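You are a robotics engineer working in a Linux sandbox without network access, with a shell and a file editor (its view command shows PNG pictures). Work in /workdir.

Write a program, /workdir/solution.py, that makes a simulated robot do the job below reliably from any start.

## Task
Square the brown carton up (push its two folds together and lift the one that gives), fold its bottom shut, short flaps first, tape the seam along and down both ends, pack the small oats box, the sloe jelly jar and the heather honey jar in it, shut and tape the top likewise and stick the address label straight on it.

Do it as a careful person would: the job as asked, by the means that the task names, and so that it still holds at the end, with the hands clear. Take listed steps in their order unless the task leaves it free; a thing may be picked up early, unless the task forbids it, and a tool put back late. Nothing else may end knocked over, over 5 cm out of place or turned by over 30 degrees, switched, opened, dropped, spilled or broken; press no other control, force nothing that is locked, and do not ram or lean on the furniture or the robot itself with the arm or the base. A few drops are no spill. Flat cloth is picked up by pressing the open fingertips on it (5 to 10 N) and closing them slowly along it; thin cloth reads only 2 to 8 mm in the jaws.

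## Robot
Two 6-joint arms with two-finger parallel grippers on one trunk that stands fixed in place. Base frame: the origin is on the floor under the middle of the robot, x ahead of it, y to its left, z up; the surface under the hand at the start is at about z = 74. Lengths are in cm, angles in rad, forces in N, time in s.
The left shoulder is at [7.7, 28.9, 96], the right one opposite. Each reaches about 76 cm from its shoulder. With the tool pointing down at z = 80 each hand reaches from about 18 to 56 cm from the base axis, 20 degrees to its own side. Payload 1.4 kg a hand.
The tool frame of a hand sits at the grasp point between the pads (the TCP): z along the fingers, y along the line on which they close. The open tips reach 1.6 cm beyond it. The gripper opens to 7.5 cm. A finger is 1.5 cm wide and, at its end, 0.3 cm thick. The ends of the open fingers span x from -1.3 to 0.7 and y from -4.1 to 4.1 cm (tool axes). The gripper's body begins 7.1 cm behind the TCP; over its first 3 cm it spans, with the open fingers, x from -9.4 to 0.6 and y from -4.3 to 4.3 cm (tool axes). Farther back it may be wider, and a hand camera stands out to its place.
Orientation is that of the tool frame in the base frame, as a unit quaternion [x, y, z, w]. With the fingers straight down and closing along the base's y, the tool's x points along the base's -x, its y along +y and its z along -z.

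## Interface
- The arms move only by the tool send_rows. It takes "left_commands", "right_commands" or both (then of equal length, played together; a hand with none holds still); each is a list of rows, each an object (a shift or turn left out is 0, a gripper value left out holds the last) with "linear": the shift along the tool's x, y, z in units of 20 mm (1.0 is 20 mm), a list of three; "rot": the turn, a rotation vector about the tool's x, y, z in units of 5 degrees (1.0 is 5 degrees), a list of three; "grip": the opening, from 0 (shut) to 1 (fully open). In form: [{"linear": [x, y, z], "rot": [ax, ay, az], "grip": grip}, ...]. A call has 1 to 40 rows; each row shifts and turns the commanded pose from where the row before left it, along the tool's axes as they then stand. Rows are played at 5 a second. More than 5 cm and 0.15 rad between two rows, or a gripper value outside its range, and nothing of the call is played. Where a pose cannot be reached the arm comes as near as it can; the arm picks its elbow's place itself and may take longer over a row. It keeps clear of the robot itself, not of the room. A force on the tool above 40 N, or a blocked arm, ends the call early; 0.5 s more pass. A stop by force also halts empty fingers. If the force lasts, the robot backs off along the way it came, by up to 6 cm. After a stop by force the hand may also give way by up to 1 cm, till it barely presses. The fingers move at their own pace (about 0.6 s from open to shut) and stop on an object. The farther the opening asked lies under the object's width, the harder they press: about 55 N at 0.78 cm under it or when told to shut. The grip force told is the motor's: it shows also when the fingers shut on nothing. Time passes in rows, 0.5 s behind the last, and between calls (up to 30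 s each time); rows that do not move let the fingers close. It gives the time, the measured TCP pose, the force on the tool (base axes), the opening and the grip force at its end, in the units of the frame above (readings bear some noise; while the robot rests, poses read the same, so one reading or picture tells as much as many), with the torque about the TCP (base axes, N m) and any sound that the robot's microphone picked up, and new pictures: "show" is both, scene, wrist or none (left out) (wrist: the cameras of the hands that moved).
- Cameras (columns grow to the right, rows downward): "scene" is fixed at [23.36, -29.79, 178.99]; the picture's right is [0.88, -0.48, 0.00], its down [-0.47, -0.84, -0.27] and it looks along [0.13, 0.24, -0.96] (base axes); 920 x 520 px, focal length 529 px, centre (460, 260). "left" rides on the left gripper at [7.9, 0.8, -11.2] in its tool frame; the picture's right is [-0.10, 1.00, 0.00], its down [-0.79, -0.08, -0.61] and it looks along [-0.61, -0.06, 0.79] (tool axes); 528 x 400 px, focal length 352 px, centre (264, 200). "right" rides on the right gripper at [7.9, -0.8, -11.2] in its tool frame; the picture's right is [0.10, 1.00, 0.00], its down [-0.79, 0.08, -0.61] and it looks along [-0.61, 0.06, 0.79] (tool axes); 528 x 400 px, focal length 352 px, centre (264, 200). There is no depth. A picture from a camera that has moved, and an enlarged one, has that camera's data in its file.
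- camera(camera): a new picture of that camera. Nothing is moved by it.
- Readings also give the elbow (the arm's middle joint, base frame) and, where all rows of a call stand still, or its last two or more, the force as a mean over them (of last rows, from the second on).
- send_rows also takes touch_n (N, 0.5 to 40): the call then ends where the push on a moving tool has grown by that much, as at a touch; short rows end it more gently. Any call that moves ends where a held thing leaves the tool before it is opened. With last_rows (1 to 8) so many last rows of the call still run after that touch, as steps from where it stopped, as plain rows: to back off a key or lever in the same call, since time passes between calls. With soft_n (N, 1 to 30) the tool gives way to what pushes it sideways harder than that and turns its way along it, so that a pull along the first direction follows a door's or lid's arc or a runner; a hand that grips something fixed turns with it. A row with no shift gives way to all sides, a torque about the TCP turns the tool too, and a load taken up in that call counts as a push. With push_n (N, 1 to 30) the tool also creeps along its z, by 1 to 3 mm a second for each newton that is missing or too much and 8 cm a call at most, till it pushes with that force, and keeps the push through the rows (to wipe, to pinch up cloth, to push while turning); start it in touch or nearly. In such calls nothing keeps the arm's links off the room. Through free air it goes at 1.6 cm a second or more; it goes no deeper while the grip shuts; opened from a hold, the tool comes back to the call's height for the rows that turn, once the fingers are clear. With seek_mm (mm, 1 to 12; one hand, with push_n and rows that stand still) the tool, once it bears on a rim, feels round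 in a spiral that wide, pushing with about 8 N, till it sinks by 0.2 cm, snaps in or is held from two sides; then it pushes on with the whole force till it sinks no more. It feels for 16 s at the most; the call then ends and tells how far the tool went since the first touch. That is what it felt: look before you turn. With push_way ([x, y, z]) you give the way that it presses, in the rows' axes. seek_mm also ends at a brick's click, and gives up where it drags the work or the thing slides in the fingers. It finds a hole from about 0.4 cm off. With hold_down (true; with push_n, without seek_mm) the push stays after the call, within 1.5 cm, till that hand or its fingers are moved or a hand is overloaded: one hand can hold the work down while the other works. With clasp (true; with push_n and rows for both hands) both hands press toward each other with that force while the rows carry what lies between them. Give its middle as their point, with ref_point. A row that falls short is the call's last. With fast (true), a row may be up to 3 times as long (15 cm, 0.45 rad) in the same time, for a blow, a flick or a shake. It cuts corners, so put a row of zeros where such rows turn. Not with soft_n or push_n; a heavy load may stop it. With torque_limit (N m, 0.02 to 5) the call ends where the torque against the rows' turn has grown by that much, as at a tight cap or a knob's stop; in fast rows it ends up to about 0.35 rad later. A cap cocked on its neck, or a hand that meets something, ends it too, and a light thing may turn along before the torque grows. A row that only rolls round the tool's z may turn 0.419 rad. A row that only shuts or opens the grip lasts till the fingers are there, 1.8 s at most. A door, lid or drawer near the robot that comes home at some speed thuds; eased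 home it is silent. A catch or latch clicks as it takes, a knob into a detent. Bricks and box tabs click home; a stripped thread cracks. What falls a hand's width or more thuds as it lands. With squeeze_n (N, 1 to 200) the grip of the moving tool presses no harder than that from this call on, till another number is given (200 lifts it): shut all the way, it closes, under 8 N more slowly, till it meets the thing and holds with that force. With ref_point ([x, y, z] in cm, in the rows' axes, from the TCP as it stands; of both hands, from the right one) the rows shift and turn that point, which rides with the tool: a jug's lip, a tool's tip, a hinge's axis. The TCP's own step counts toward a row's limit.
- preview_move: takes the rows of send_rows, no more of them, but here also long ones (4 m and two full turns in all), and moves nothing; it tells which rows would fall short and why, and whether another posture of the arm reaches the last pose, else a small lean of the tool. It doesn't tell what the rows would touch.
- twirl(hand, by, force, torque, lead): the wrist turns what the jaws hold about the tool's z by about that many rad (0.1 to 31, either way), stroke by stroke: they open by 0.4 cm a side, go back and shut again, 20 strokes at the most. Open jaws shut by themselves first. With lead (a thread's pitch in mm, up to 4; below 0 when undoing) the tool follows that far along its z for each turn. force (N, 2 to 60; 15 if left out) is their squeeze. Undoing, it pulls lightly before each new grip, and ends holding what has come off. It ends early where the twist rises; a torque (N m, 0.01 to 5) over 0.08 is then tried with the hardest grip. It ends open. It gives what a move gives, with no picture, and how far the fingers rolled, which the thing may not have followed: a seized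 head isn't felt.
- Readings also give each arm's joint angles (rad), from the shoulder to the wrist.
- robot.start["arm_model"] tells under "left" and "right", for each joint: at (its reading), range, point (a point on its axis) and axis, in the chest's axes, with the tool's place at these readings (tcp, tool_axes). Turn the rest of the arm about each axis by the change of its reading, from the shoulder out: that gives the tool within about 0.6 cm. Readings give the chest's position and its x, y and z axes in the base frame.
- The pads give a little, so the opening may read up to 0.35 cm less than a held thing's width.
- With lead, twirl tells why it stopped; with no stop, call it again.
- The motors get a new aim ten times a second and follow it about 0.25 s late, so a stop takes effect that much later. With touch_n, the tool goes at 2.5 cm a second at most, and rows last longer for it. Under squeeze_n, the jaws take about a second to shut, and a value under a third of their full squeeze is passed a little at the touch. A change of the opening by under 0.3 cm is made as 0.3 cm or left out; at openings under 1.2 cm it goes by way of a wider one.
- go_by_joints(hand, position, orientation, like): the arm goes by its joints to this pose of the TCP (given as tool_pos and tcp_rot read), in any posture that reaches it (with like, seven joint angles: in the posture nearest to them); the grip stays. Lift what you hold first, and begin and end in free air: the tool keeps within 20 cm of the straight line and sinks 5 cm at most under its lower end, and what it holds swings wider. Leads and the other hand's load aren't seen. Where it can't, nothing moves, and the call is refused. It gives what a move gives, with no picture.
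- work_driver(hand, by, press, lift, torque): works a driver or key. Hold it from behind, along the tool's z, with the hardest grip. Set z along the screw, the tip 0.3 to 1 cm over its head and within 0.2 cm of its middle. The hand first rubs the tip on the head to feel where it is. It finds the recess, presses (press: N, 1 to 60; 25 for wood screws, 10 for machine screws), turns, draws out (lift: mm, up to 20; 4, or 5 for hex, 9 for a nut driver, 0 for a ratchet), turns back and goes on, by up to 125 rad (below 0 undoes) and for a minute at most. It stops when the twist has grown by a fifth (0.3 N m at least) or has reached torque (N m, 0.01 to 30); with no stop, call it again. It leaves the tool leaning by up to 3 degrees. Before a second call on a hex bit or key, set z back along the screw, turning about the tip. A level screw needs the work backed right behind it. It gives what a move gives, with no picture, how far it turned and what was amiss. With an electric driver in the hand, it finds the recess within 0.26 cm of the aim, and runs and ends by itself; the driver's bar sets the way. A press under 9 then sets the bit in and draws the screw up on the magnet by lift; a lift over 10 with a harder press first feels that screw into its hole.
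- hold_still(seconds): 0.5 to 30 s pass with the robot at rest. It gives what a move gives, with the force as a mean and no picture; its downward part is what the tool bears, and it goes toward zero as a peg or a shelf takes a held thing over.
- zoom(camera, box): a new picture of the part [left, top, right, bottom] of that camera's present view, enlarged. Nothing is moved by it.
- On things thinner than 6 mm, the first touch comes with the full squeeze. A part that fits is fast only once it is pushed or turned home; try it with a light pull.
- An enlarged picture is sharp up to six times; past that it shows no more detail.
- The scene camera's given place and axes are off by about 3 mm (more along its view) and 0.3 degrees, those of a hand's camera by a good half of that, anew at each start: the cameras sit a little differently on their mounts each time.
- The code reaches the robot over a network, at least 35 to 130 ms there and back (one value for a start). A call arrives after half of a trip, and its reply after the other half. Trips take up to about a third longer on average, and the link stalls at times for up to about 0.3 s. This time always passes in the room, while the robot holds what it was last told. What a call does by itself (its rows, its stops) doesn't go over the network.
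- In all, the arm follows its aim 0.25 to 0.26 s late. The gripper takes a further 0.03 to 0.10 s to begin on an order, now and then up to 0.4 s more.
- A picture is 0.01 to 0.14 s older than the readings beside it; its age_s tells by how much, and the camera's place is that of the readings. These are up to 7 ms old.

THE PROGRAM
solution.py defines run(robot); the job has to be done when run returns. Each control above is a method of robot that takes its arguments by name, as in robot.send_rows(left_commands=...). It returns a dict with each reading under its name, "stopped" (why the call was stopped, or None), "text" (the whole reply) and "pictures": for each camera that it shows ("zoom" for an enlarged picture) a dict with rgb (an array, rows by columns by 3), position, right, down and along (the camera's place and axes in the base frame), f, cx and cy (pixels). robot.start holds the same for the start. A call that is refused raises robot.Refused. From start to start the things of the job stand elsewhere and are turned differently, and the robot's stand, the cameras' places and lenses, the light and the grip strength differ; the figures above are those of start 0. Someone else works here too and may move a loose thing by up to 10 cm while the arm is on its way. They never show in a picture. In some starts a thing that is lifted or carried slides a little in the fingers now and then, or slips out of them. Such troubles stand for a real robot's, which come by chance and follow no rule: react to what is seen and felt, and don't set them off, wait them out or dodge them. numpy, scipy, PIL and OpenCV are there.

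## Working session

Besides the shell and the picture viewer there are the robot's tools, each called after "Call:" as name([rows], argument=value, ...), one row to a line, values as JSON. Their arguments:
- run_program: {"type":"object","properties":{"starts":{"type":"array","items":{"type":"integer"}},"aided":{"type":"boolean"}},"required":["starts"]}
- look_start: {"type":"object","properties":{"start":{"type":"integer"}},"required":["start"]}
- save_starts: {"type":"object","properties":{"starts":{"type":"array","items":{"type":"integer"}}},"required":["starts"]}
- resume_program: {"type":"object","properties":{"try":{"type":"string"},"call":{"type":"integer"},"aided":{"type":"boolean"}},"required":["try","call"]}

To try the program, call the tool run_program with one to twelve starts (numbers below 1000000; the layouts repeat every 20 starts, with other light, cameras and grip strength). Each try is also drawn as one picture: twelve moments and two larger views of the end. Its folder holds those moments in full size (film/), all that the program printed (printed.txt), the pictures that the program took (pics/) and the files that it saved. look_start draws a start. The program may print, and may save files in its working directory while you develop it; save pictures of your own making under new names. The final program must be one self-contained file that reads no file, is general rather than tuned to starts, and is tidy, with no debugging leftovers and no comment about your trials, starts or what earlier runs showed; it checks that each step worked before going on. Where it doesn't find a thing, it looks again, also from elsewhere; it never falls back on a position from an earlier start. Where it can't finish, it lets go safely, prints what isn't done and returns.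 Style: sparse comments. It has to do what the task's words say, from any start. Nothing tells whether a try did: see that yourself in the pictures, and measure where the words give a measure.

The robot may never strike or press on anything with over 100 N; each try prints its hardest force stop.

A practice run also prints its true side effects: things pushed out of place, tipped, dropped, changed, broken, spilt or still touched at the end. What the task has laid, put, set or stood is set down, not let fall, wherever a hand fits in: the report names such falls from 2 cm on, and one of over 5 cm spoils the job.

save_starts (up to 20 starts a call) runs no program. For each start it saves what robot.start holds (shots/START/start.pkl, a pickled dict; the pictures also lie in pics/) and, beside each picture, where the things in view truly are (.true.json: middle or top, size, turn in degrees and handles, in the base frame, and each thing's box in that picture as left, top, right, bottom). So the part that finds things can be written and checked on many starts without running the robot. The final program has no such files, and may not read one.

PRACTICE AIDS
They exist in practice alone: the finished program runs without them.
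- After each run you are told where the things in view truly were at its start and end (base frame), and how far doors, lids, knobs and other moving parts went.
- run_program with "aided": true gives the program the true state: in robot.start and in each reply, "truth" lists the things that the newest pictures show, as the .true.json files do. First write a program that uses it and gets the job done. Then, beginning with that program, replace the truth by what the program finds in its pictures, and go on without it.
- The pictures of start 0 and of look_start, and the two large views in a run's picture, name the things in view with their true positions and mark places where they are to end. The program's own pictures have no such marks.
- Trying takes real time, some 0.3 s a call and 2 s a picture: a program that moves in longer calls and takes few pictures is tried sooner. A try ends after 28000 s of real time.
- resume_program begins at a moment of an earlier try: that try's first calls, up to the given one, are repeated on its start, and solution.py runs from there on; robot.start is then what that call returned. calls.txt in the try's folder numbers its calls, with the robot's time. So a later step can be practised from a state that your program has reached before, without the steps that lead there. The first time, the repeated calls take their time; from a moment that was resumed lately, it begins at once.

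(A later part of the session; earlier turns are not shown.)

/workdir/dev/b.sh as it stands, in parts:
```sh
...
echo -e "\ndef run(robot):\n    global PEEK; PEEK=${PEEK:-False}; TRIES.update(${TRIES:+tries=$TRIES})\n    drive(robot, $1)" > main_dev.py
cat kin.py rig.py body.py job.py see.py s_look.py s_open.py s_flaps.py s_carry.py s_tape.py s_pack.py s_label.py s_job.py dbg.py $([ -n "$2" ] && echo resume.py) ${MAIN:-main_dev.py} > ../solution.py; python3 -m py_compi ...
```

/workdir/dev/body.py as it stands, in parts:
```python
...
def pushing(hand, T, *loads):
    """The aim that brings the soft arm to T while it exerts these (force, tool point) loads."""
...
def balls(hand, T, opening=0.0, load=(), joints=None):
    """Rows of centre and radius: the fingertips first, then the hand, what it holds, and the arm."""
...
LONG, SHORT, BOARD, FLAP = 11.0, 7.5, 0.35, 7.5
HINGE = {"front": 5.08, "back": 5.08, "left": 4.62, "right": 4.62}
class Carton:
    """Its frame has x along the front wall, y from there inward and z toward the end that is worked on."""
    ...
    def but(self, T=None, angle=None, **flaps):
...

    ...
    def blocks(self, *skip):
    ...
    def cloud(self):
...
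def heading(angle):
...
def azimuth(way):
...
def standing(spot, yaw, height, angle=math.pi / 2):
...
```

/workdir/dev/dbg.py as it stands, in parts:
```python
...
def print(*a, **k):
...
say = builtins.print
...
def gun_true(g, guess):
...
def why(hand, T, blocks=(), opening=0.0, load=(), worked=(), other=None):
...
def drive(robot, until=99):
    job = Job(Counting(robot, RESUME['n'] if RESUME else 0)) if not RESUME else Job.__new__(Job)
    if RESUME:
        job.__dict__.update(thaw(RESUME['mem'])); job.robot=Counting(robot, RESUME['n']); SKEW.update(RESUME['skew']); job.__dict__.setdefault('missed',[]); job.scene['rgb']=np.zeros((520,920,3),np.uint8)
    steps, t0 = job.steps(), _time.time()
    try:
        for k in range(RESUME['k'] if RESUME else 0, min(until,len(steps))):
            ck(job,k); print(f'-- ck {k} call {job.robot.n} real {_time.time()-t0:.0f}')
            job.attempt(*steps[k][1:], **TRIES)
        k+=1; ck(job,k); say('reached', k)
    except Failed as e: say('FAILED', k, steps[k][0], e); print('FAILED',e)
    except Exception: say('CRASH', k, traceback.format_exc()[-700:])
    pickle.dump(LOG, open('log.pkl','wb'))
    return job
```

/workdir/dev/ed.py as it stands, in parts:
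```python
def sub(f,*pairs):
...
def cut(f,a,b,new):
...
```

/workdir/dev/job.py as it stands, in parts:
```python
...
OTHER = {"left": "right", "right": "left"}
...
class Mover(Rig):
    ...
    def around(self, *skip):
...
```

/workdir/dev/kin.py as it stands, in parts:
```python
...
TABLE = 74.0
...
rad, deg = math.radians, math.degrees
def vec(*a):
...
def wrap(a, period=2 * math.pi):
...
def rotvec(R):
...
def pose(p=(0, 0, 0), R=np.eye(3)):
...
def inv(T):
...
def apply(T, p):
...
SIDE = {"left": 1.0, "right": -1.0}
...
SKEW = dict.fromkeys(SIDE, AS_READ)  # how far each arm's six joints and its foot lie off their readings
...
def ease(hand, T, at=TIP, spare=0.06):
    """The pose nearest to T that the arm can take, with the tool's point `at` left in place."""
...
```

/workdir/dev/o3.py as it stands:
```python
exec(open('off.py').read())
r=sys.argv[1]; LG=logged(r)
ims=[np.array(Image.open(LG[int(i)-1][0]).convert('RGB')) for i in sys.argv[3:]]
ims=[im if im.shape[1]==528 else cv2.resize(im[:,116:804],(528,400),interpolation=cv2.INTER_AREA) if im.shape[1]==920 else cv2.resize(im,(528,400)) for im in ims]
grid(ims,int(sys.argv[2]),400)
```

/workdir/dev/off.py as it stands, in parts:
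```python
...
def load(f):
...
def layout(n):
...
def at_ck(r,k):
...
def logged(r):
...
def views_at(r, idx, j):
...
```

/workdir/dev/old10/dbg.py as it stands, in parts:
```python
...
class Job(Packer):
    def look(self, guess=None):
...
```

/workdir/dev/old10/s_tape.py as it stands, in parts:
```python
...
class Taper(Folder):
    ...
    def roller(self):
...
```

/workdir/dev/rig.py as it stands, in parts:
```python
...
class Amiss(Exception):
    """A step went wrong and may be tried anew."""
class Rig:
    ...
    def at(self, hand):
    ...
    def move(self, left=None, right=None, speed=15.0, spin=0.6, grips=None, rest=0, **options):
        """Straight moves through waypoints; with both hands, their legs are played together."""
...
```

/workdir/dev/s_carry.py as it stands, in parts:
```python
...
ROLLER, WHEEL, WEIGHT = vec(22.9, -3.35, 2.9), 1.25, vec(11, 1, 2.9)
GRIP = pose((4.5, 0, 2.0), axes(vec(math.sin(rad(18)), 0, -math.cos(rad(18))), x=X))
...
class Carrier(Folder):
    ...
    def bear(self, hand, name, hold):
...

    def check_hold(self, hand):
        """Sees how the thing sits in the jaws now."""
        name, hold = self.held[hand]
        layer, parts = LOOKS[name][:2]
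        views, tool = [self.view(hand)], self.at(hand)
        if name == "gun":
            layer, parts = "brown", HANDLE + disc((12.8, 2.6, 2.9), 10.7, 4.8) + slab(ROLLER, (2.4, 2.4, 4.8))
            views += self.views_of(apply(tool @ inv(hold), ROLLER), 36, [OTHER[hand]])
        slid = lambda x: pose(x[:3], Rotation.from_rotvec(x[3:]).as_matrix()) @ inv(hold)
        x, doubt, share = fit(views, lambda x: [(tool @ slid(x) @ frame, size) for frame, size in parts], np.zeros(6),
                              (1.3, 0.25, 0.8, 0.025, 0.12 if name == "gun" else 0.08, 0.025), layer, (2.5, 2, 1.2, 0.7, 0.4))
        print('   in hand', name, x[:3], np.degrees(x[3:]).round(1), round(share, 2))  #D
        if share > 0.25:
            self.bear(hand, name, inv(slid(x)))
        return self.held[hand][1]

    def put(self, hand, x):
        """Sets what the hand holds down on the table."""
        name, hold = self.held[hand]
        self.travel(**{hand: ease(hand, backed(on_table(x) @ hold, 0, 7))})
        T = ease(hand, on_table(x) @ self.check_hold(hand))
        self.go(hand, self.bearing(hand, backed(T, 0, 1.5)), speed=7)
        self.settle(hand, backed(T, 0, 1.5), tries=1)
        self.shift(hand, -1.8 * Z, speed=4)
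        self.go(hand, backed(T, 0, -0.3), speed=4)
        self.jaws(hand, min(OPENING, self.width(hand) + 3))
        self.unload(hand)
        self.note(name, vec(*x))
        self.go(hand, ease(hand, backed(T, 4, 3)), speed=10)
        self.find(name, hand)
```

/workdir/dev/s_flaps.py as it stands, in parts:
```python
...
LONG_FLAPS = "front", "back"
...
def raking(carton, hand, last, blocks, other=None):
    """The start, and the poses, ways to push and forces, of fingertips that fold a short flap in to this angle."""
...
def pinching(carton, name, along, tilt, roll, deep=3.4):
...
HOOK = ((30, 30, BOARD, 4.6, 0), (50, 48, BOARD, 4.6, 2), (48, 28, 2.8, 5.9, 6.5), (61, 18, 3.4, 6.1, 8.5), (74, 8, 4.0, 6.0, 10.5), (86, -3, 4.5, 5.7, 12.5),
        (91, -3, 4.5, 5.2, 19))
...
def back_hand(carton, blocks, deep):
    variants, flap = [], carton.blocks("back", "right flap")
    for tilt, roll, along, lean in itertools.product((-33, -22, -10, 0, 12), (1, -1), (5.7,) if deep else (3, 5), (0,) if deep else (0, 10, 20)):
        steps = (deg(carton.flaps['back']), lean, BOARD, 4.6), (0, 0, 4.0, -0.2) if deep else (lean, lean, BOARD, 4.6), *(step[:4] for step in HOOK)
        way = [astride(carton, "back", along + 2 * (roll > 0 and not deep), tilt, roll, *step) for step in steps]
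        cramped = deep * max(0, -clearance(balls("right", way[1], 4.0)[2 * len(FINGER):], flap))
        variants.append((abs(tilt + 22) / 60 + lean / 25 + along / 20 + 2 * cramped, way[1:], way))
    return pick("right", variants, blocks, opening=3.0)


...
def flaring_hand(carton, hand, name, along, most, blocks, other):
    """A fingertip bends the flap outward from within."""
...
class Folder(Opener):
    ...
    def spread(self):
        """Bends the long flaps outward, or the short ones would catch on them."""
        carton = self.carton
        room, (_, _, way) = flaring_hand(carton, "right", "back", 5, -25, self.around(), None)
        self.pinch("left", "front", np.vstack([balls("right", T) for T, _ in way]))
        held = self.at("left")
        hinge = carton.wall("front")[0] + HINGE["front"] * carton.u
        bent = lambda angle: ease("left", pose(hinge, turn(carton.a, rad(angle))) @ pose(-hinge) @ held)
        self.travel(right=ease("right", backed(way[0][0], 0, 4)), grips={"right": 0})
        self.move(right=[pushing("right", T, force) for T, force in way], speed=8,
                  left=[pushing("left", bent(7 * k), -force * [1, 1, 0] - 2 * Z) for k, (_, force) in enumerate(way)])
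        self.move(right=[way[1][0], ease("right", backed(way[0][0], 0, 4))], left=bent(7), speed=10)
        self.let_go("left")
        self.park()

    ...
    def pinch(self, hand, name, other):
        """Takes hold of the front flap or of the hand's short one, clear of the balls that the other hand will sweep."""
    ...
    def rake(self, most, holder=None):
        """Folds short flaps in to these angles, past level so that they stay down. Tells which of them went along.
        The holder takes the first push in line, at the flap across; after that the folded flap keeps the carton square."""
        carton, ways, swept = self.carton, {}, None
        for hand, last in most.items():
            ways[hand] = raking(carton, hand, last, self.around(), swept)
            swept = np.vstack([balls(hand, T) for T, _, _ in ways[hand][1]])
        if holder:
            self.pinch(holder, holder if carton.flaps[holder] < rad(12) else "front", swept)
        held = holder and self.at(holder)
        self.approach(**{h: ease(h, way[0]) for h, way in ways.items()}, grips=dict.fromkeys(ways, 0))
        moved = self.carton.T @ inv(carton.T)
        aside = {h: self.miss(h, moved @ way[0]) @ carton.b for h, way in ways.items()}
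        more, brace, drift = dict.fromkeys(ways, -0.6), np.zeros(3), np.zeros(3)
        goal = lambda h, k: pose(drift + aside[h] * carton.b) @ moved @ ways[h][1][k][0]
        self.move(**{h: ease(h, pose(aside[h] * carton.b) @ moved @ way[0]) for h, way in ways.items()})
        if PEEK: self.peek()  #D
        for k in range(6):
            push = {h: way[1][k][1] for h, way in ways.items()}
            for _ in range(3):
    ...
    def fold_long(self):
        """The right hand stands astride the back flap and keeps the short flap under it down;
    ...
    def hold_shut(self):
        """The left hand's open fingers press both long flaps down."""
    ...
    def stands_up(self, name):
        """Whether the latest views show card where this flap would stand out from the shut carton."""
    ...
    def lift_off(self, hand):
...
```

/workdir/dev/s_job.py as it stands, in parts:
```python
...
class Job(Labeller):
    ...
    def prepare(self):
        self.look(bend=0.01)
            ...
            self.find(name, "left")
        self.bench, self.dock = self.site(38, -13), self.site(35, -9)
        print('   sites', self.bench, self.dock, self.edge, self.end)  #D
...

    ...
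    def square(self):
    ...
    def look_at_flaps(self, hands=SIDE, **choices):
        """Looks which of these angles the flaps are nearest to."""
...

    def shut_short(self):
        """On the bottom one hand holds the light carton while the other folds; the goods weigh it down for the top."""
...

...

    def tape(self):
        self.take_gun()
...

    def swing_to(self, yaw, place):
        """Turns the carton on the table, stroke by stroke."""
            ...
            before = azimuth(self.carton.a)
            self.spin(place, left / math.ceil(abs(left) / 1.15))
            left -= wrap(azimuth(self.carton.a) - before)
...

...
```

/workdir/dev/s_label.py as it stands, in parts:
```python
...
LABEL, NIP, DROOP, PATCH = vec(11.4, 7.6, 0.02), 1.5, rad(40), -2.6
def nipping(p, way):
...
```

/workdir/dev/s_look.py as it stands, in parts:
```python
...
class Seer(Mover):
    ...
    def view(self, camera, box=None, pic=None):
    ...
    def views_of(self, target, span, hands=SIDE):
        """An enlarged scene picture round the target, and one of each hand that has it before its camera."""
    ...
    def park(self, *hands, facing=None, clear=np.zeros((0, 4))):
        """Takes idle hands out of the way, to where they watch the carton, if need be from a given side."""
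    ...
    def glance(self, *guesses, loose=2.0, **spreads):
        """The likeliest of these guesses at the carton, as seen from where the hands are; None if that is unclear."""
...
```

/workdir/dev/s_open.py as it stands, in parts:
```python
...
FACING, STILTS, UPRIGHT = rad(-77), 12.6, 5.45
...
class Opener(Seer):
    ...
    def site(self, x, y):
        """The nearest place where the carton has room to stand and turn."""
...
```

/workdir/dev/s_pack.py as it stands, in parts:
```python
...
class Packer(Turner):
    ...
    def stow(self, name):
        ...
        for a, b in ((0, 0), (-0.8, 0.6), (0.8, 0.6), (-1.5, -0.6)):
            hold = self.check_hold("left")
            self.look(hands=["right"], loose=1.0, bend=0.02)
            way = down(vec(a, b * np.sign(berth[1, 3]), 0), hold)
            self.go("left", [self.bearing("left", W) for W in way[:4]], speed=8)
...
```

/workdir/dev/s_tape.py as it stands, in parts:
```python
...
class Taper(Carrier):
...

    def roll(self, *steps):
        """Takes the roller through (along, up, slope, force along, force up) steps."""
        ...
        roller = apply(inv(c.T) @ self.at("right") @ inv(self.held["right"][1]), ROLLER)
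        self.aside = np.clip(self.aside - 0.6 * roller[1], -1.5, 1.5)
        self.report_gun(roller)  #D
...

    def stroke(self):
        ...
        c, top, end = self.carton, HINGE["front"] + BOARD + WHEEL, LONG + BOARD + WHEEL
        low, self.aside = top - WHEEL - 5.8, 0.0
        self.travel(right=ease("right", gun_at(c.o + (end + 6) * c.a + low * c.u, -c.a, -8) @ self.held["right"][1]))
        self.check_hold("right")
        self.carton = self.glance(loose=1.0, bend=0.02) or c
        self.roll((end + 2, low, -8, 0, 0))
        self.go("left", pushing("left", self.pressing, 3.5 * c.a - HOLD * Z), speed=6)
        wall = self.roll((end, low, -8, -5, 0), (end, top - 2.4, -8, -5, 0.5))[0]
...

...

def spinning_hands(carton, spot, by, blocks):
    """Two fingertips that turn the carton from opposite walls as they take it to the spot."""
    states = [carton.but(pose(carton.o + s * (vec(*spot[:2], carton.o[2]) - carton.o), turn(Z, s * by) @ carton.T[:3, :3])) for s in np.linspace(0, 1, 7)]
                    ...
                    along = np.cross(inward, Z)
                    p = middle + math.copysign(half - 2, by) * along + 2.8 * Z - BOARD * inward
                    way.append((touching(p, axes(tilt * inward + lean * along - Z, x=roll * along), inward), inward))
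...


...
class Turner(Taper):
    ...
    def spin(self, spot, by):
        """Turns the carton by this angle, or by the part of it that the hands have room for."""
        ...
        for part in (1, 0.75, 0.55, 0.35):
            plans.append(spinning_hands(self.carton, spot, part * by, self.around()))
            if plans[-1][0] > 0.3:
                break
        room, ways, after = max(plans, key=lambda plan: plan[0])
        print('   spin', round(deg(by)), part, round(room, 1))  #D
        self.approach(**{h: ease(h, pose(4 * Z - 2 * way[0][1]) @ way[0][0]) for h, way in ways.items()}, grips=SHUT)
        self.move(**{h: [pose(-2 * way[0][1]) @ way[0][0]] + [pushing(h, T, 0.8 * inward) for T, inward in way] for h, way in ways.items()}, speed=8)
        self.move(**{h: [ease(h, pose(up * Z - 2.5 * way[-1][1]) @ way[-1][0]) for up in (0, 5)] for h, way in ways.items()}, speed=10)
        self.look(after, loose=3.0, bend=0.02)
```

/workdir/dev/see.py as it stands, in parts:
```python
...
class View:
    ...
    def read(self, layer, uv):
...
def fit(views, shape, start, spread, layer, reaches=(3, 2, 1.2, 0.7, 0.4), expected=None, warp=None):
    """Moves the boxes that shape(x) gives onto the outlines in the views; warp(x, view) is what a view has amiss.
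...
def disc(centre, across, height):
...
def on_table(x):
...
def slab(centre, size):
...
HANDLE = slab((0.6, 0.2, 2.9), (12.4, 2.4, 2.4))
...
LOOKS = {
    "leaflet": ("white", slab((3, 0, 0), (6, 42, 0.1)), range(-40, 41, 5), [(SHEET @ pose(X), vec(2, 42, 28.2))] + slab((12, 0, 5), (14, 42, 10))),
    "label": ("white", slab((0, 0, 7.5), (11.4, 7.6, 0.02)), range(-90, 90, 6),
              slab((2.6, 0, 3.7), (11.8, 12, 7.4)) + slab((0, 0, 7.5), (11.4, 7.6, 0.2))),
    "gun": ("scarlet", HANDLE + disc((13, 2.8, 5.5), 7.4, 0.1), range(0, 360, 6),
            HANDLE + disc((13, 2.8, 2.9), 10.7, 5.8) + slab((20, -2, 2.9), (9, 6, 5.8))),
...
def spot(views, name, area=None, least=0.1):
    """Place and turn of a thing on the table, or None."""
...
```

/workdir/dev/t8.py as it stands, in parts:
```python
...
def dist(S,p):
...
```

View /workdir/pics/z.jpg

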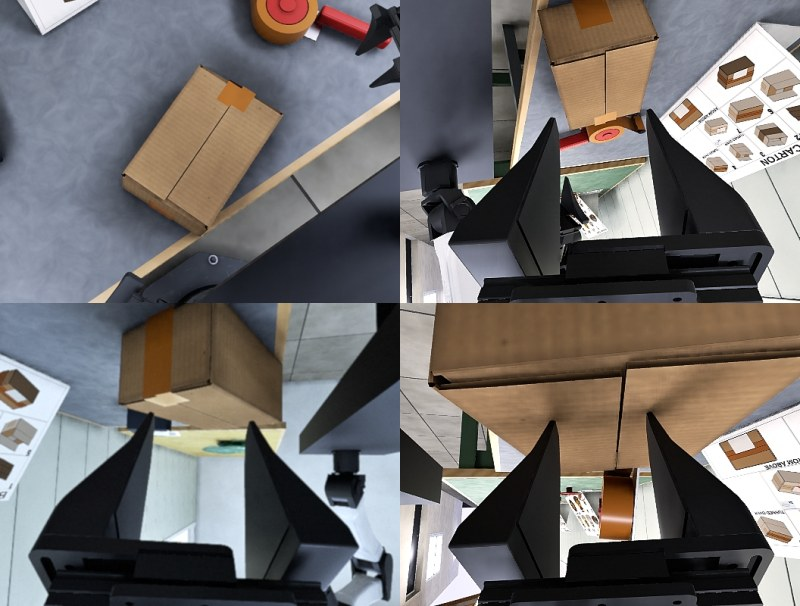

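```bash
cd /workdir/dev; cat > t4.py <<'E'
import re,glob,sys
for f in sorted(glob.glob('/workdir/runs/1[34]*_start*/log.txt')):
    if not any(k in f for k in sys.argv[1:]): continue
    s='';
    for l in open(f):
        if 'in hand gun' in l and not s: s=f.split('/')[3][-6:]+' p'+l.split('[')[2].split()[1].strip(']')+' '
        elif l.startswith('   roller'):
            a,b,u=map(float,l.split('[')[1].split(']')[0].split()); s+=f'{a:.0f}/{b:.1f}/{u:.1f} '
        elif 'heard' in l and s: s+=''.join(w[0].upper() for w in re.findall('rip|snap|thud',l))+' '
        elif l.startswith('   tape'): print(s,'OK' if l.count('0. ')<2 else 'BAD'); s=''
        elif l.startswith('=='): s=''
E
python3 t4.py 140_start91 140_start84 140_start89 140_start80 140_start94| cut -c1-175
```

```text
tart80 p-1.2 15/0.4/-0.4 R 12/0.0/4.6 12/0.2/5.3 12/0.3/6.4 R 9/-0.6/7.3 R 4/-0.0/7.1 RRR -8/0.1/7.2 S -8/0.3/19.8  OK
tart80 p1.1 15/0.6/0.3 RR 12/-0.4/4.2 12/0.1/5.1 12/0.2/6.2 9/-0.6/7.2 RR 4/-0.1/7.0 RRR -8/0.1/7.1 S -8/0.5/19.9  OK
tart80 p-0.1 15/0.6/0.2 RR 12/0.2/4.6 12/0.2/5.7 9/-0.2/7.2 RRR 4/-0.6/6.9 RRR -7/-0.2/7.0 S -8/0.2/19.3  OK
tart80 p-1.2 15/1.1/0.3 RR 12/-0.4/4.3 12/-0.1/5.3 11/0.5/6.8 RR 4/-0.7/6.8 RRR -8/-0.3/6.9 S -8/0.4/19.5  OK
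tart84 p-3.1 14/0.2/-0.5 RR 12/-0.1/4.4 12/0.6/5.6 R 9/-0.6/6.6 RR 4/-0.3/6.4 RR -8/0.0/6.6 S -8/0.3/19.2  OK
tart84 p0.9 15/0.7/0.3 RR 12/-0.3/4.2 R 12/0.5/5.7 9/-0.8/6.4 RR 3/-0.1/6.3 RR -8/0.1/6.5 S -8/0.3/19.0  OK
tart84 p0.3 15/0.9/0.6 RR 12/-0.1/4.7 R 9/-0.2/6.6 RR 4/-0.7/6.2 RR -7/-0.2/6.3 S -8/0.6/18.6  OK
tart84 p1.3 15/0.5/0.2 RR 13/-0.0/4.3 R 10/0.1/6.2 RR 3/-0.5/6.2 RRR -8/0.1/6.3 S -8/0.4/18.5  OK
tart89 p1.4 15/0.5/0.2 RR 12/-0.1/4.2 12/0.3/5.2 10/-0.3/6.7 RR 4/-0.2/6.6 RRR -8/0.0/6.6 S -8/0.3/19.3  OK
tart89 p1.3 15/0.6/0.1 RR 12/-0.2/3.9 12/0.1/4.9 10/0.4/6.7 RR 3/-0.4/6.6 RRR -8/-0.1/6.7 S -8/0.3/19.2  OK
tart89 p0.8 15/1.3/0.0 RR 12/0.4/4.5 R 12/0.8/6.3 9/-1.0/6.8 RR 3/-0.7/6.6 RR -7/-0.5/6.5 S -8/-0.2/19.1  OK
tart89 p1.4 15/1.1/-0.5 RSRR 12/0.3/4.1 12/0.2/5.1 12/0.3/6.3 9/-1.2/6.7 RR 3/-0.0/6.6 RRR -8/-0.2/6.6 S -8/-0.4/18.9  OK
tart91 p0.8 15/0.5/-0.3 R 11/-0.6/3.8 11/-0.1/4.8 11/-0.0/5.8 R 10/-0.1/6.8 RR 3/0.5/6.4 RR -7/0.7/6.4 S -8/-0.1/19.3  OK
tart91 p1.1 15/0.4/-0.2 R 11/-0.4/3.7 11/-0.1/4.6 11/-0.1/5.2 10/0.0/6.3 8/-0.7/7.0 RR 4/0.5/6.5 RR -7/0.8/6.5 S -8/0.2/19.4  OK
tart91 p1. 15/1.5/-0.7 RSRR 11/0.0/3.6 11/0.1/4.4 11/0.0/5.0 11/-0.0/6.2 9/-0.9/6.8 R 3/0.9/6.3 S -7/0.7/6.4 -8/-0.6/18.6  BAD
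tart91 p0.8 15/1.6/-0.7 RSR 11/-0.1/3.3 R 11/0.1/4.5 11/-0.1/5.1 R 10/-0.0/6.1 9/-0.9/6.7 R 3/0.9/6.2 S -7/0.8/6.3 -8/-0.4/18.4  BAD
tart91 p1.1 15/1.3/-1.0 RSRR 11/0.2/3.6 11/0.0/4.5 11/-0.0/5.3 10/-0.0/6.4 9/-1.0/6.7 R 3/0.9/6.2 S -7/0.7/6.3 -8/-0.3/18.5  BAD
tart91 p1.2 15/1.7/-0.6 RSRR 11/-0.0/3.7 11/-0.1/4.5 11/-0.1/5.3 10/-0.1/6.3 8/-1.1/6.7 R 3/0.8/6.2 S -7/0.7/6.2 -8/-0.2/18.5  BAD
tart91 p0.7 15/1.6/-0.8 RSRR 11/-0.1/3.5 11/0.1/4.5 11/0.1/5.1 11/-0.0/6.2 9/-0.8/6.8 R 3/0.8/6.3 SR -7/0.5/6.4 S -8/-0.5/18.6  BAD
tart91 p0.4 15/1.7/-0.6 RSR 11/-0.1/3.5 11/0.1/4.5 11/0.0/5.2 11/-0.0/6.4 9/-0.8/6.8 SRR 3/0.8/6.4 RRR -7/0.5/6.4 S -8/-0.5/18.6  OK
tart91 p0. 19/6.5/4.9 9/-0.9/4.0 9/-0.7/4.7 9/-0.5/5.3 9/-0.4/6.1 9/-0.3/6.8 9/-0.2/7.5 9/-0.1/8.2 9/-0.1/8.9 8/-1.1/3.9 -4/-0.1/3.8 -8/1.5/19.0  BAD
tart91 p-0.3 15/1.4/-0.6 11/0.4/4.7 10/0.6/6.5 RRR 3/-0.3/6.2 R -7/0.1/6.3 S -8/-0.4/18.9  BAD
tart91 p-0.1 15/1.9/0.0 R 11/0.0/4.7 10/0.5/6.3 9/-0.5/6.8 RR 4/-0.5/6.3 R RR -7/0.3/6.5 S -8/-0.2/19.1  OK
tart94 p0.9 15/0.5/0.2 RR 12/-0.0/4.5 12/0.1/5.4 11/0.2/6.8 9/-1.0/7.3 RR 4/-0.2/6.9 RRR -7/-0.1/6.8 S -8/0.7/20.1  OK
tart94 p1.5 15/0.3/0.0 RR 12/-0.0/4.2 12/0.3/5.3 12/0.3/6.0 9/-0.6/7.2 RR 4/-0.2/6.9 RRR -7/-0.1/6.9 S -8/0.5/19.8  OK
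tart94 p-0.1 14/0.2/-0.0 RSRR 12/0.4/4.2 12/0.2/5.2 12/0.2/5.9 7/0.3/9.5 R 3/-1.1/6.8 RRR -7/-0.2/6.8 S -8/0.5/19.3  OK
tart94 p0.3 15/0.4/-0.3 RSRR 12/-0.4/4.1 12/0.0/4.9 12/0.3/5.9 9/-0.5/7.0 RR 4/-0.4/6.6 RRR -7/-0.1/6.6 S -8/0.8/19.3  OK
```

```bash
cd /workdir/dev; cat > t3.py <<'E'
exec(open('off.py').read())
LG=logged('140_start91')
for i in range(385,396):
    f,l=LG[i]; g=[t for t in l['truth'] if 'gun' in t['name']]
    say(i+1,l['cam'],round(l['last']['time'],1),l['last']['right_width'],l['right'][:3,3].round(1),[(t['handles'],t['yaw'],t['tilt']) for t in g],l['last']['stopped'])
E
python3 t3.py; grep -n "in hand" /workdir/runs/140_start*/log.txt | awk '{print $4,$NF}' | sort | awk '{a[$1]=a[$1]" "$2} END{for(k in a) print k, substr(a[k],1,110)}'
```

```text
386 right 1335.2 7.49 [ 46.9 -43.2  81.6] [([[42.7, -45.1, 76.9]], 37.0, 0)] None
387 right 1348.7 2.2 [ 44.7 -39.  100.5] [([[41.5, -37.1, 95.4]], 69.0, 98)] None
388 scene 1348.7 2.2 [ 44.7 -39.  100.5] [([[41.6, -37.1, 95.4]], 69.0, 98)] None
389 left 1348.7 2.2 [ 44.7 -39.  100.5] [([[41.6, -37.1, 95.4]], 69.0, 98)] None
390 scene 1348.7 2.2 [ 44.7 -39.  100.5] [([[41.6, -37.1, 95.4]], 69.0, 98)] None
391 left 1348.7 2.2 [ 44.7 -39.  100.5] [([[41.6, -37.1, 95.4]], 69.0, 98)] None
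392 right 1385.5 1.93 [ 47.3 -42.6  84.1] [([[50.8, -38.9, 85.4]], 34.0, 23)] None
393 scene 1385.5 1.93 [ 47.3 -42.6  84.1] [([[50.8, -38.9, 85.4]], 34.0, 23)] None
394 scene 1393.1 4.93 [ 44.9 -43.1  80.3] [([[50.3, -39.5, 76.9]], 33.0, 0)] None
395 right 1393.1 4.93 [ 44.9 -43.1  80.3] [([[50.3, -39.5, 76.9]], 33.0, 0)] None
396 scene 1396.6 4.93 [ 32.3 -37.8  92.9] [([[50.3, -39.5, 76.9]], 33.0, 0)] None
sloe  0.17 0.27 0.3 0.3 0.3 0.33 0.39 0.41 0.44 0.56 0.64 0.73 0.73 0.73 0.73 0.73 0.73 0.79
gun  0.0 0.07 0.5 0.56 0.56 0.57 0.58 0.59 0.6 0.61 0.62 0.62 0.62 0.62 0.62 0.63 0.63 0.63 0.64 0.64 0.65 0.65 0.
oats  0.42 0.62 0.62 0.67 0.7 0.74 0.76 0.79 0.83 0.83 0.83 0.85 0.86 0.86 0.86
hand  0.02] 0.03] 0.03] 0.03] 0.04] 0.04] ] ] ] ] ] ] ] ]
honey  0.0 0.04 0.13 0.22 0.26 0.27 0.27 0.27 0.3 0.3 0.31 0.33 0.35 0.45 0.45 0.5 0.54
```

```bash
cd /workdir/dev; grep -B3 -A4 "in hand gun.* 0.07" /workdir/runs/140_start*/log.txt | cut -d- -f2- | cut -c1-150; cat > t3.py <<'E'
exec(open('off.py').read())
LG=logged('140_start91'); j=at_ck('140_start91',18); j.robot=type('R',(),{})(); j.scene=load(LG[0][0])
for i in (229-3,386,391):
    f,l=LG[i]; SKEW.update(l['skew']); g=[t for t in l['truth'] if 'gun' in t['name']][0]
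    G=gun_true(g,l['right']@inv(GRIP)); H=GRIP@inv(l['right'])@G
    D=inv(l['right'])@G@GRIP; say(i,l['cam'],np.degrees(rotvec(D[:3,:3])).round(0),D[:3,3].round(1), 'roller true',apply(G,ROLLER-2.9*Z).round(1),'assumed',apply(l['right']@inv(GRIP),ROLLER).round(1))
E
python3 t3.py; python3 o3.py 140_start91 2 387 388 389 392
```

```text
   roller [-7.9  0.1  7.3]
   ~ ['heard: snap']
   roller [-8.5  0.2 19.6]
0.01 -0.  ] [ 0.   0.8 -0.2] 0.81
   found gun k0 0.69 true[ 35.5 -68.   76.9] yaw9.0 tilt0 err[-0.1 -0.8] 1
   look#153 slr [0.59] d0.10 o[ 34.9 -18.6  86.6] yaw-79 th91 err[0.5 0. ] 2 th-2 flaps 90 90 91 91 / 90 90 90 90
   tape [0.8 0.8 0.9 0.8 0.8 0.8 0.8 0.8 0.8 0.8 0.3]
-- ck 9 call 351 real 669
-
   take gun 2.0
   found gun k0 0.52 true[ 30.9 -55.   76.9] yaw18.0 tilt0 err[-0.4 -0.8] 0
   [378.8] gripped | r [ 34.7 -54.3  75.9] e[ 0.1 -0.   0.4] r0.6 F[0 1 2] w2.18
/workdir/runs/140_start86/log.txt:   in hand gun [0.49 0.02 0.07] [0.  1.1 0. ] 0.71
   look#127 sl [0.68] d0.12 o[ 39.1 -13.   86.6] yaw-78 th89 err[-0.4  0.4] 0 th0 flaps 90 90 92 92 / 90 90 90 90
   roller [14.7  0.6  0.2]
   ~ ['heard: rip']
   roller [12.4 -0.1  4.2]
-
   take gun 2.0
   found gun k0 0.32 true[ 40.7 -68.8  76.9] yaw31.0 tilt0 err[-0.8 -1.1] 0
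   [394.0] gripped | r [ 43.9 -67.5  75.9] e[0.1 0.  0.1] r0.1 F[-2  2  1] w2.18
0.06  0.07] [ 0.   1.4 -0.2] 0.75
   look#111 sl [0.67] d0.15 o[ 36.8 -12.7  86.6] yaw-80 th88 err[-0.4 -0.6] 1 th1 flaps 90 90 91 90 / 90 90 90 90
   roller [14.8  0.5  0.2]
   ~ ['heard: rip, rip']
   roller [12.5 -0.1  4.2]
-
   take gun 2.0
   found gun k0 0.22 true[ 40.9 -69.2  76.9] yaw31.0 tilt0 err[-0.9 -1.1] 0
   [936.9] gripped | r [ 43.8 -67.8  75.6] e[ 0.6  0.2 -1.5] r3.8 F[-2  1  1] w2.18
0.03  0.07] [ 0.   1.4 -0.1] 0.81
   look#270 sl [0.67] d0.12 o[ 39.3 -12.4  79.2] yaw-78 th92 err[-0.5 -0.8] 0 th1 flaps 89 90 90 91 / 90 90 90 90
   roller [14.9  1.1 -0.5]
   ~ ['heard: rip, snap, rip, rip']
   roller [12.3  0.3  4.1]
-
   take gun 2.0
   found gun k0 0.48 true[ 36.6 -46.4  76.9] yaw29.0 tilt0 err[ 1.2 -0.6] 0
   [806.3] gripped | r [ 41.8 -44.7  76. ] e[ 0.3  0.9 -1.9] r6.2 F[-2  1  2] w2.17
/workdir/runs/140_start91/log.txt:   in hand gun [0.49 0.06 0.07] [0.  1.  0.1] 0.62
   look#229 sl [0.63] d0.12 o[35.1 -8.5 79.2] yaw-68 th92 err[ 0.5 -0.1] 1 th-0 flaps 90 90 92 90 / 90 90 90 90
   roller [14.9  1.5 -0.7]
   ~ ['heard: rip, snap, rip, rip']
   roller [11.2  0.   3.6]
-
   take gun 2.0
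   found gun k0 0.48 true[ 38.2 -45.4  76.9] yaw30.0 tilt0 err[ 1.2 -0.7] 0
   [886.8] gripped | r [ 43.5 -43.7  76. ] e[ 0.7  0.7 -1.5] r6.7 F[-1  0  2] w2.17
/workdir/runs/140_start91/log.txt:   in hand gun [0.51 0.07 0.08] [0.  0.8 0.2] 0.62
   look#252 sl [0.73] d0.13 o[35.1 -8.5 79.2] yaw-69 th92 err[ 0.4 -0.2] 0 th-1 flaps 90 90 92 90 / 90 90 90 90
   roller [14.7  1.6 -0.7]
   ~ ['heard: rip, snap, rip']
   roller [11.2 -0.1  3.3]
-
   take gun 2.0
   found gun k0 0.53 true[ 42.4 -44.8  76.9] yaw34.0 tilt0 err[ 1.3 -0.3] 0
   [1047.0] gripped | r [ 47.6 -42.7  76. ] e[ 0.8  0.6 -1.5] r6.3 F[0 1 2] w2.20
/workdir/runs/140_start91/log.txt:   in hand gun [0.29 0.07 0.05] [0.  1.2 0.1] 0.62
   look#298 sl [0.72] d0.13 o[35.1 -8.5 79.2] yaw-69 th92 err[ 0.4 -0.2] 0 th-1 flaps 90 90 92 90 / 90 90 90 90
   roller [15.1  1.7 -0.6]
   ~ ['heard: rip, snap, rip, rip']
   roller [11.2 -0.   3.7]
-
   roller [ 8.2 -1.1  3.9]
   roller [-3.8 -0.1  3.8]
   roller [-7.6  1.5 19. ]
0.06  0.02 -0.01] [0.  0.1 0. ] 0.07
   found gun k0 0.66 true[ 50.3 -39.5  76.9] yaw33.0 tilt0 err[ 1.  -0.7] 1
   look#398 slr [0.25] d0.52 o[37.2 -1.  79.2] yaw-72 th92 err[  4.9 -12.8] 1 th0 flaps 90 90 90 92 / 90 90 90 90
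   look#401 slr [0.24] d0.56 o[37.2 -1.  79.2] yaw-72 th92 err[  4.9 -12.8] 1 th0 flaps 90 90 90 92 / 90 90 90 90
   wide search 0.6538155 0.1144539828617038
226 left [ 0. -2. -3.] [ 0.9  0.1 -3.5] roller true [ 44.  -26.7  79.1] assumed [ 43.9 -25.9  79.1]
386 right [ 3.  4. 17.] [10.1  3.2 -3.4] roller true [ 44.8 -25.3  75.7] assumed [ 47.7 -33.5  82.9]
391 right [-24.  -0.  -7.] [ 9.9 -1.8  0.9] roller true [ 70.7 -28.7  91.1] assumed [ 63.8 -35.   88.6]
```

View /workdir/pics/z.jpg

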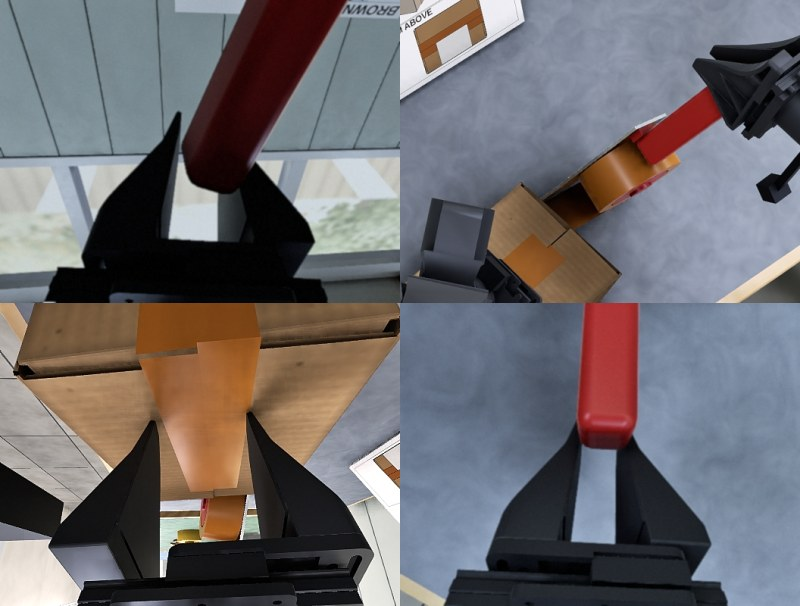

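```bash
cd /workdir/dev; cat > p1.py <<'E'
from ed import *
cut('s_carry.py','    def check_hold(self, hand):','    def put(self, hand, x):','''    def check_hold(self, hand):
        """Sees how the thing sits in the jaws now. Tells how far it has slid, or None if that is unclear."""
        name, hold = self.held[hand]
        layer, parts = LOOKS[name][:2]
        views, tool = [self.view(hand)], self.at(hand)
        guesses = [(0, (1.3, 0.25, 0.8, 0.025, 0.08, 0.025))]
        if name == "gun":
            layer, parts = "brown", HANDLE + disc((12.8, 2.6, 2.9), 10.7, 4.8) + slab(ROLLER, (2.4, 2.4, 4.8))
            views += self.views_of(apply(tool @ inv(hold), ROLLER), 36, [OTHER[hand]])
            guesses = [(0, (1.3, 0.25, 0.8, 0.025, 0.12, 0.025))] + [(far, (3, 1, 2, 0.2, 0.3, 0.2)) for far in (5, 9)]
        slid = lambda x: pose(x[:3], Rotation.from_rotvec(x[3:]).as_matrix()) @ inv(hold)
        for far, spread in guesses:
            x, _, share = fit(views, lambda x: [(tool @ slid(x) @ frame, size) for frame, size in parts], np.r_[far * hold[0, :3], 0, 0, 0],
                              spread, layer, (4, 4, 3, 2, 1.2, 0.7, 0.4) if far else (2.5, 2, 1.2, 0.7, 0.4))
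            print('   in hand', name, x[:3], np.degrees(x[3:]).round(1), round(share, 2))  #D
            if share > 0.25:
                self.bear(hand, name, inv(slid(x)))
                return np.linalg.norm(x[:3])
        return None

''')
sub('s_carry.py',("        T = ease(hand, on_table(x) @ self.check_hold(hand))\n","        self.check_hold(hand)\n        T = ease(hand, on_table(x) @ self.held[hand][1])\n"))
sub('s_pack.py',("""            hold = self.check_hold("left")
""","""            self.check_hold("left")
"""),("way = down(vec(a, b * np.sign(berth[1, 3]), 0), hold)","way = down(vec(a, b * np.sign(berth[1, 3]), 0), self.held[\"left\"][1])"))
sub('s_tape.py',
("def roll(self, *steps):","def roll(self, *steps, mend=0.3):"),
("self.aside - 0.6 * roller[1]","self.aside - mend * roller[1]"),
("low, self.aside = top - WHEEL - 5.8, 0.0","low, self.aside = top - WHEEL - (5.8 if c.o[2] > TABLE + 9 else 5.3), 0.0"),
("""        self.check_hold("right")
""","""        slid = self.check_hold("right")
        if slid is None or slid > 3.5:
            raise Amiss("the gun has slipped in the jaws")
"""),
("""        self.roll((end + 2, low, -8, 0, 0))
""","""        roller = self.roll((end + 2, low, -8, 0, 0), mend=0.6)
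        if math.dist(roller, (end + 2, 0, low)) > 4:
            raise Amiss("the gun is caught")
        low += np.clip(low - roller[2], 0, 0.8)
"""),
('''    """Two fingertips that turn the carton from opposite walls as they take it to the spot."""''','''    """Two fingertips that turn the carton from opposite walls as they take it to the spot. For a slight turn they clasp it."""'''),
("math.copysign(half - 2, by) * along","(abs(by) > SLIGHT) * math.copysign(half - 2, by) * along"),
("def spinning_hands(","SLIGHT = 0.3\n\n\ndef spinning_hands("),
("""            plans.append(spinning_hands(self.carton, spot, part * by, self.around()))
            if plans[-1][0] > 0.3:
                break
        room, ways, after = max(plans, key=lambda plan: plan[0])
""","""            plans.append((*spinning_hands(self.carton, spot, part * by, self.around()), 0.8 if abs(part * by) > SLIGHT else 6.0))
            if plans[-1][0] > 0.3 or abs(part * by) <= SLIGHT:
                break
        room, ways, after, squeeze = max(plans, key=lambda plan: plan[0])
"""),
("[pushing(h, T, 0.8 * inward) for T, inward in way]","[pushing(h, T, squeeze * inward) for T, inward in way]"),
("self.move(**{h: [ease(h, pose(up * Z - 2.5 * way[-1][1]) @ way[-1][0]) for up in (0, 5)]","self.move(**{h: [way[-1][0]] + [ease(h, pose(up * Z - 2.5 * way[-1][1]) @ way[-1][0]) for up in (0, 5)]"),
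)
sub('s_flaps.py',
("""    variants, flap = [], carton.blocks("back", "right flap")
""","""    variants, flap, angle = [], carton.blocks("back", "right flap"), deg(carton.flaps["back"])
"""),
("""        steps = (deg(carton.flaps['back']), lean, BOARD, 4.6), (0, 0, 4.0, -0.2) if deep else (lean, lean, BOARD, 4.6), *(step[:4] for step in HOOK)
""","""        leant = lean + (0 if deep else np.clip(angle - 15, 0, 30))
        steps = (angle, leant, BOARD, 4.6), (0, 0, 4.0, -0.2) if deep else (leant, leant, BOARD, 4.6), *(step[:4] for step in HOOK)
"""),
("""        room, (_, _, way) = flaring_hand(carton, "right", "back", 5, -25, self.around(), None)
        self.pinch("left", "front", np.vstack([balls("right", T) for T, _ in way]))
""","""        other = balls("left", pinching(carton, "front", -8, -20, 1), 4.5) + vec(0, 0, 0, 1)
        room, (_, _, way) = max((flaring_hand(carton, "right", "back", along, -25, self.around(), other) for along in (5, 7.5)), key=lambda plan: plan[0] - plan[1][0])
        print('   spread', round(room, 1))  #D
        self.pinch("left", "front", np.vstack([balls("right", T) for T, _ in way]) + vec(0, 0, 0, 1))
"""),
("""            self.pinch(holder, holder if carton.flaps[holder] < rad(12) else "front", swept)
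""","""            self.pinch(holder, holder if carton.flaps[holder] < rad(12) else "front", swept)
            seen = self.glance(loose=1.5, bend=0.05) or carton
            if np.abs(seen.cloud() - carton.cloud()).max() > 1.2:
                carton = self.carton = carton.but(seen.T, seen.angle)
                ways = {h: raking(carton, h, last, self.around(), self.cloud(holder)) for h, last in most.items()}
"""))
cut('s_job.py','    def shut_short(self):','    def tape(self):','''    def align(self, astray):
        """Takes the carton back to the bench if it is astray or askew."""
        if self.round < 5 and (astray or abs(wrap(azimuth(self.carton.a) - FACING)) > SLIGHT):
            self.swing_to(FACING, self.bench)
            self.park()
            self.look()

    def shut_short(self):
        """On the bottom one hand holds the light carton while the other folds; the goods weigh it down for the top."""
        if self.round == 0:
            self.upright, self.caught = ["right", "left"], bool(self.packed)
        c = self.look_at_flaps(**{h: (deg(self.carton.flaps[h]), 30, 60) for h in self.upright if self.round})
        leans = [deg(c.flaps[name]) for name in LONG_FLAPS]
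        if not self.packed:
            self.align(math.dist(c.o[:2], self.bench) > 6)
        if self.caught or max(leans) > 10 or sum(leans) > 5:
            self.spread()
            self.caught = False
            self.look()
        if self.carton.angle < rad(83) and max(self.carton.flaps[h] for h in SIDE) < rad(25) and not self.packed:
            self.square()
        for hands in [["left", "right"]] if self.packed else [[h] for h in self.upright]:
            done = self.rake({h: 112 if self.packed and h == "right" else 165 for h in hands}, None if self.packed else OTHER[hands[0]])
            self.upright, self.caught = [h for h in self.upright if h not in done], done != hands
            self.park()
            if self.caught:
                return False
            self.look(bend=0.2)
        return True

    def shut_long(self):
        """Long flaps that have been down once spring up only half way, and need no more than pressing."""
        creased, self.creased = self.round > 0 and self.creased, False
        if self.round:
            self.look_at_flaps(**dict.fromkeys(LONG_FLAPS, (50, 90) if creased else (12, 50, 90)))
        self.align(self.carton.o[0] < 34.5 or math.dist(self.carton.o[:2], self.bench) > 7.5)
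        if min(self.carton.flaps[name] for name in LONG_FLAPS) < rad(43) and not creased:
            self.fold_long()
            self.lift_off("left")
            self.hold_shut()
            self.lift_off("right")
        else:
            self.hold_shut()
        self.park("right")
        self.look(hands=["right"], bend=0.02)
        if self.round < 2 and any(self.stands_up(name) for name in LONG_FLAPS):
            raise Amiss("a long flap is not down")
        self.slack, self.creased = 0.03, True
        return self.tape()

''')
sub('s_job.py',
("self.bench, self.dock = self.site(38, -13), self.site(35, -9)","x = max(35, self.edge + 8.5)\n        self.bench, self.dock = self.site(38, -13), self.site(x, -9 + (x - 35))"),
("self.spin(place, left / math.ceil(abs(left) / 1.15))","self.spin(place, left / max(1, math.ceil(abs(left) / 1.15)))"))
sub('dbg.py',("job.__dict__.setdefault('missed',[]);","job.__dict__.setdefault('missed',[]); job.__dict__.setdefault('creased',False);"))
E
python3 p1.py; cat > t3.py <<'E'
exec(open('off.py').read())
def nips(x):
    way=heading(x[2]); T=nipping(apply(on_table(x),(NIP-LABEL[0]/2,0,7.5)),way)
    return [pose(Z-4*way)@T, T, pose(3*Z-3*way)@T, pose(8*Z-10*way)@T]
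def shut(p,yaw=FACING):
    k=dict.fromkeys(HINGE,math.pi/2); c=standing(p,yaw,UPRIGHT); return Carton(c.T,flaps=k,lower=k)
for n in range(20):
    j=layout(n); b=j.site(38,-13); x=max(35,j.edge+8.5); d=j.site(x,-9+(x-35))
    out=[]
    for dy in (0,-3,-6,-9):
        c=shut(b+(0,dy)); out.append(min((why('left',T,c.blocks(),5.0) for T in nips(j.places['label'])),key=lambda s:float(s.split(':')[1])))
    say(n,b,d,round(deg(j.places['label'][2])),out)
# gun slip
LG=logged('140_start91'); j=at_ck('140_start91',18); j.robot=type('R',(),{})(); j.scene=load(LG[0][0])
for idx in ([387,388,389],[392,393]):
    V=views_at('140_start91',idx,j); j.bear('right','gun',GRIP); j.view=lambda *a,V=V:V[0]; j.views_of=lambda *a,V=V:V[1:]
    say(j.check_hold('right')); del j.view, j.views_of
E
python3 t3.py
```

```text
0 [ 38. -13.] [35. -9.] 31 ['j5:-30.5', 'j5:-30.5', 'j5:-30.5', 'j5:-30.5']
1 [ 34.5 -19. ] [ 29. -15.] 6 ['j5:-22.6', 'j5:-22.6', 'j5:-22.6', 'j5:-22.6']
2 [ 38. -13.] [35. -9.] -19 ['self:-0.4', 'self:-0.4', 'self:-0.4', 'self:-0.4']
3 [ 38. -13.] [35. -9.] -17 ['self:1.6', 'self:1.6', 'self:1.6', 'self:1.6']
4 [ 38. -13.] [35. -9.] -14 ['self:1.7', 'self:1.7', 'self:1.7', 'self:1.7']
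5 [ 36.  -14.5] [ 32.5 -10. ] 12 ['j5:-18.3', 'j5:-18.3', 'j5:-18.3', 'j5:-18.3']
6 [ 38. -13.] [35. -9.] -36 ['table:6.9', 'table:6.9', 'table:6.9', 'table:6.9']
7 [ 38. -13.] [34.5 -9.5] -34 ['self:1.8', 'self:1.8', 'self:1.8', 'self:1.8']
8 [ 38. -13.] [36.5 -7.5] 35 ['j5:-27.1', 'j5:-27.1', 'j5:-27.1', 'j5:-27.1']
9 [ 38. -13.] [35. -9.] -6 ['b(35,-2):2.5', 'b(35,-5):4.2', 'j5:5.9', 'j5:5.9']
10 [ 33.  -14.5] [ 31.5 -10. ] 19 ['j5:-29.4', 'j5:-29.4', 'j5:-29.4', 'j5:-29.4']
11 [ 38. -13.] [35. -9.] -13 ['table:6.9', 'table:6.9', 'table:6.9', 'table:6.9']
12 [ 42. -13.] [42. -2.] 12 ['j5:-1.4', 'j5:-1.4', 'j5:-1.4', 'j5:-1.4']
13 [ 38. -13.] [35. -9.] -1 ['self:1.6', 'self:1.6', 'self:1.6', 'self:1.6']
14 [ 42.5 -13. ] [42.5 -1.5] 0 ['b(49,-11):3.9', 'b(39,-5):6.4', 'table:6.9', 'table:6.9']
15 [ 38. -13.] [37.5 -6.5] 6 ['j5:0.6', 'j5:0.6', 'j5:0.6', 'j5:0.6']
16 [ 43. -13.] [43. -1.] 7 ['j5:3.6', 'j5:3.6', 'j5:3.6', 'j5:3.6']
17 [ 37.5 -13. ] [34. -9.] 0 ['j5:-3.3', 'j5:-3.3', 'j5:-3.3', 'j5:-3.3']
18 [ 38. -13.] [35. -9.] 28 ['j5:-23.7', 'j5:-23.7', 'j5:-23.7', 'j5:-23.7']
19 [ 38. -13.] [37. -7.] 0 ['b(45,-11):1.8', 'b(45,-14):2.7', 'j5:3.0', 'j5:3.0']
   in hand gun [ 0.29 -0.   -0.49] [ 0. 10.  0.] 0.06
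   in hand gun [9.24 0.99 0.15] [10.5  6.   3.9] 0.26
9.291945747153285
   in hand gun [ 0.    0.02 -0.01] [0. 0. 0.] 0.06
   in hand gun [ 5.72 -0.04  3.11] [  1.7 -12.   -3. ] 0.38
6.507350918830801
```

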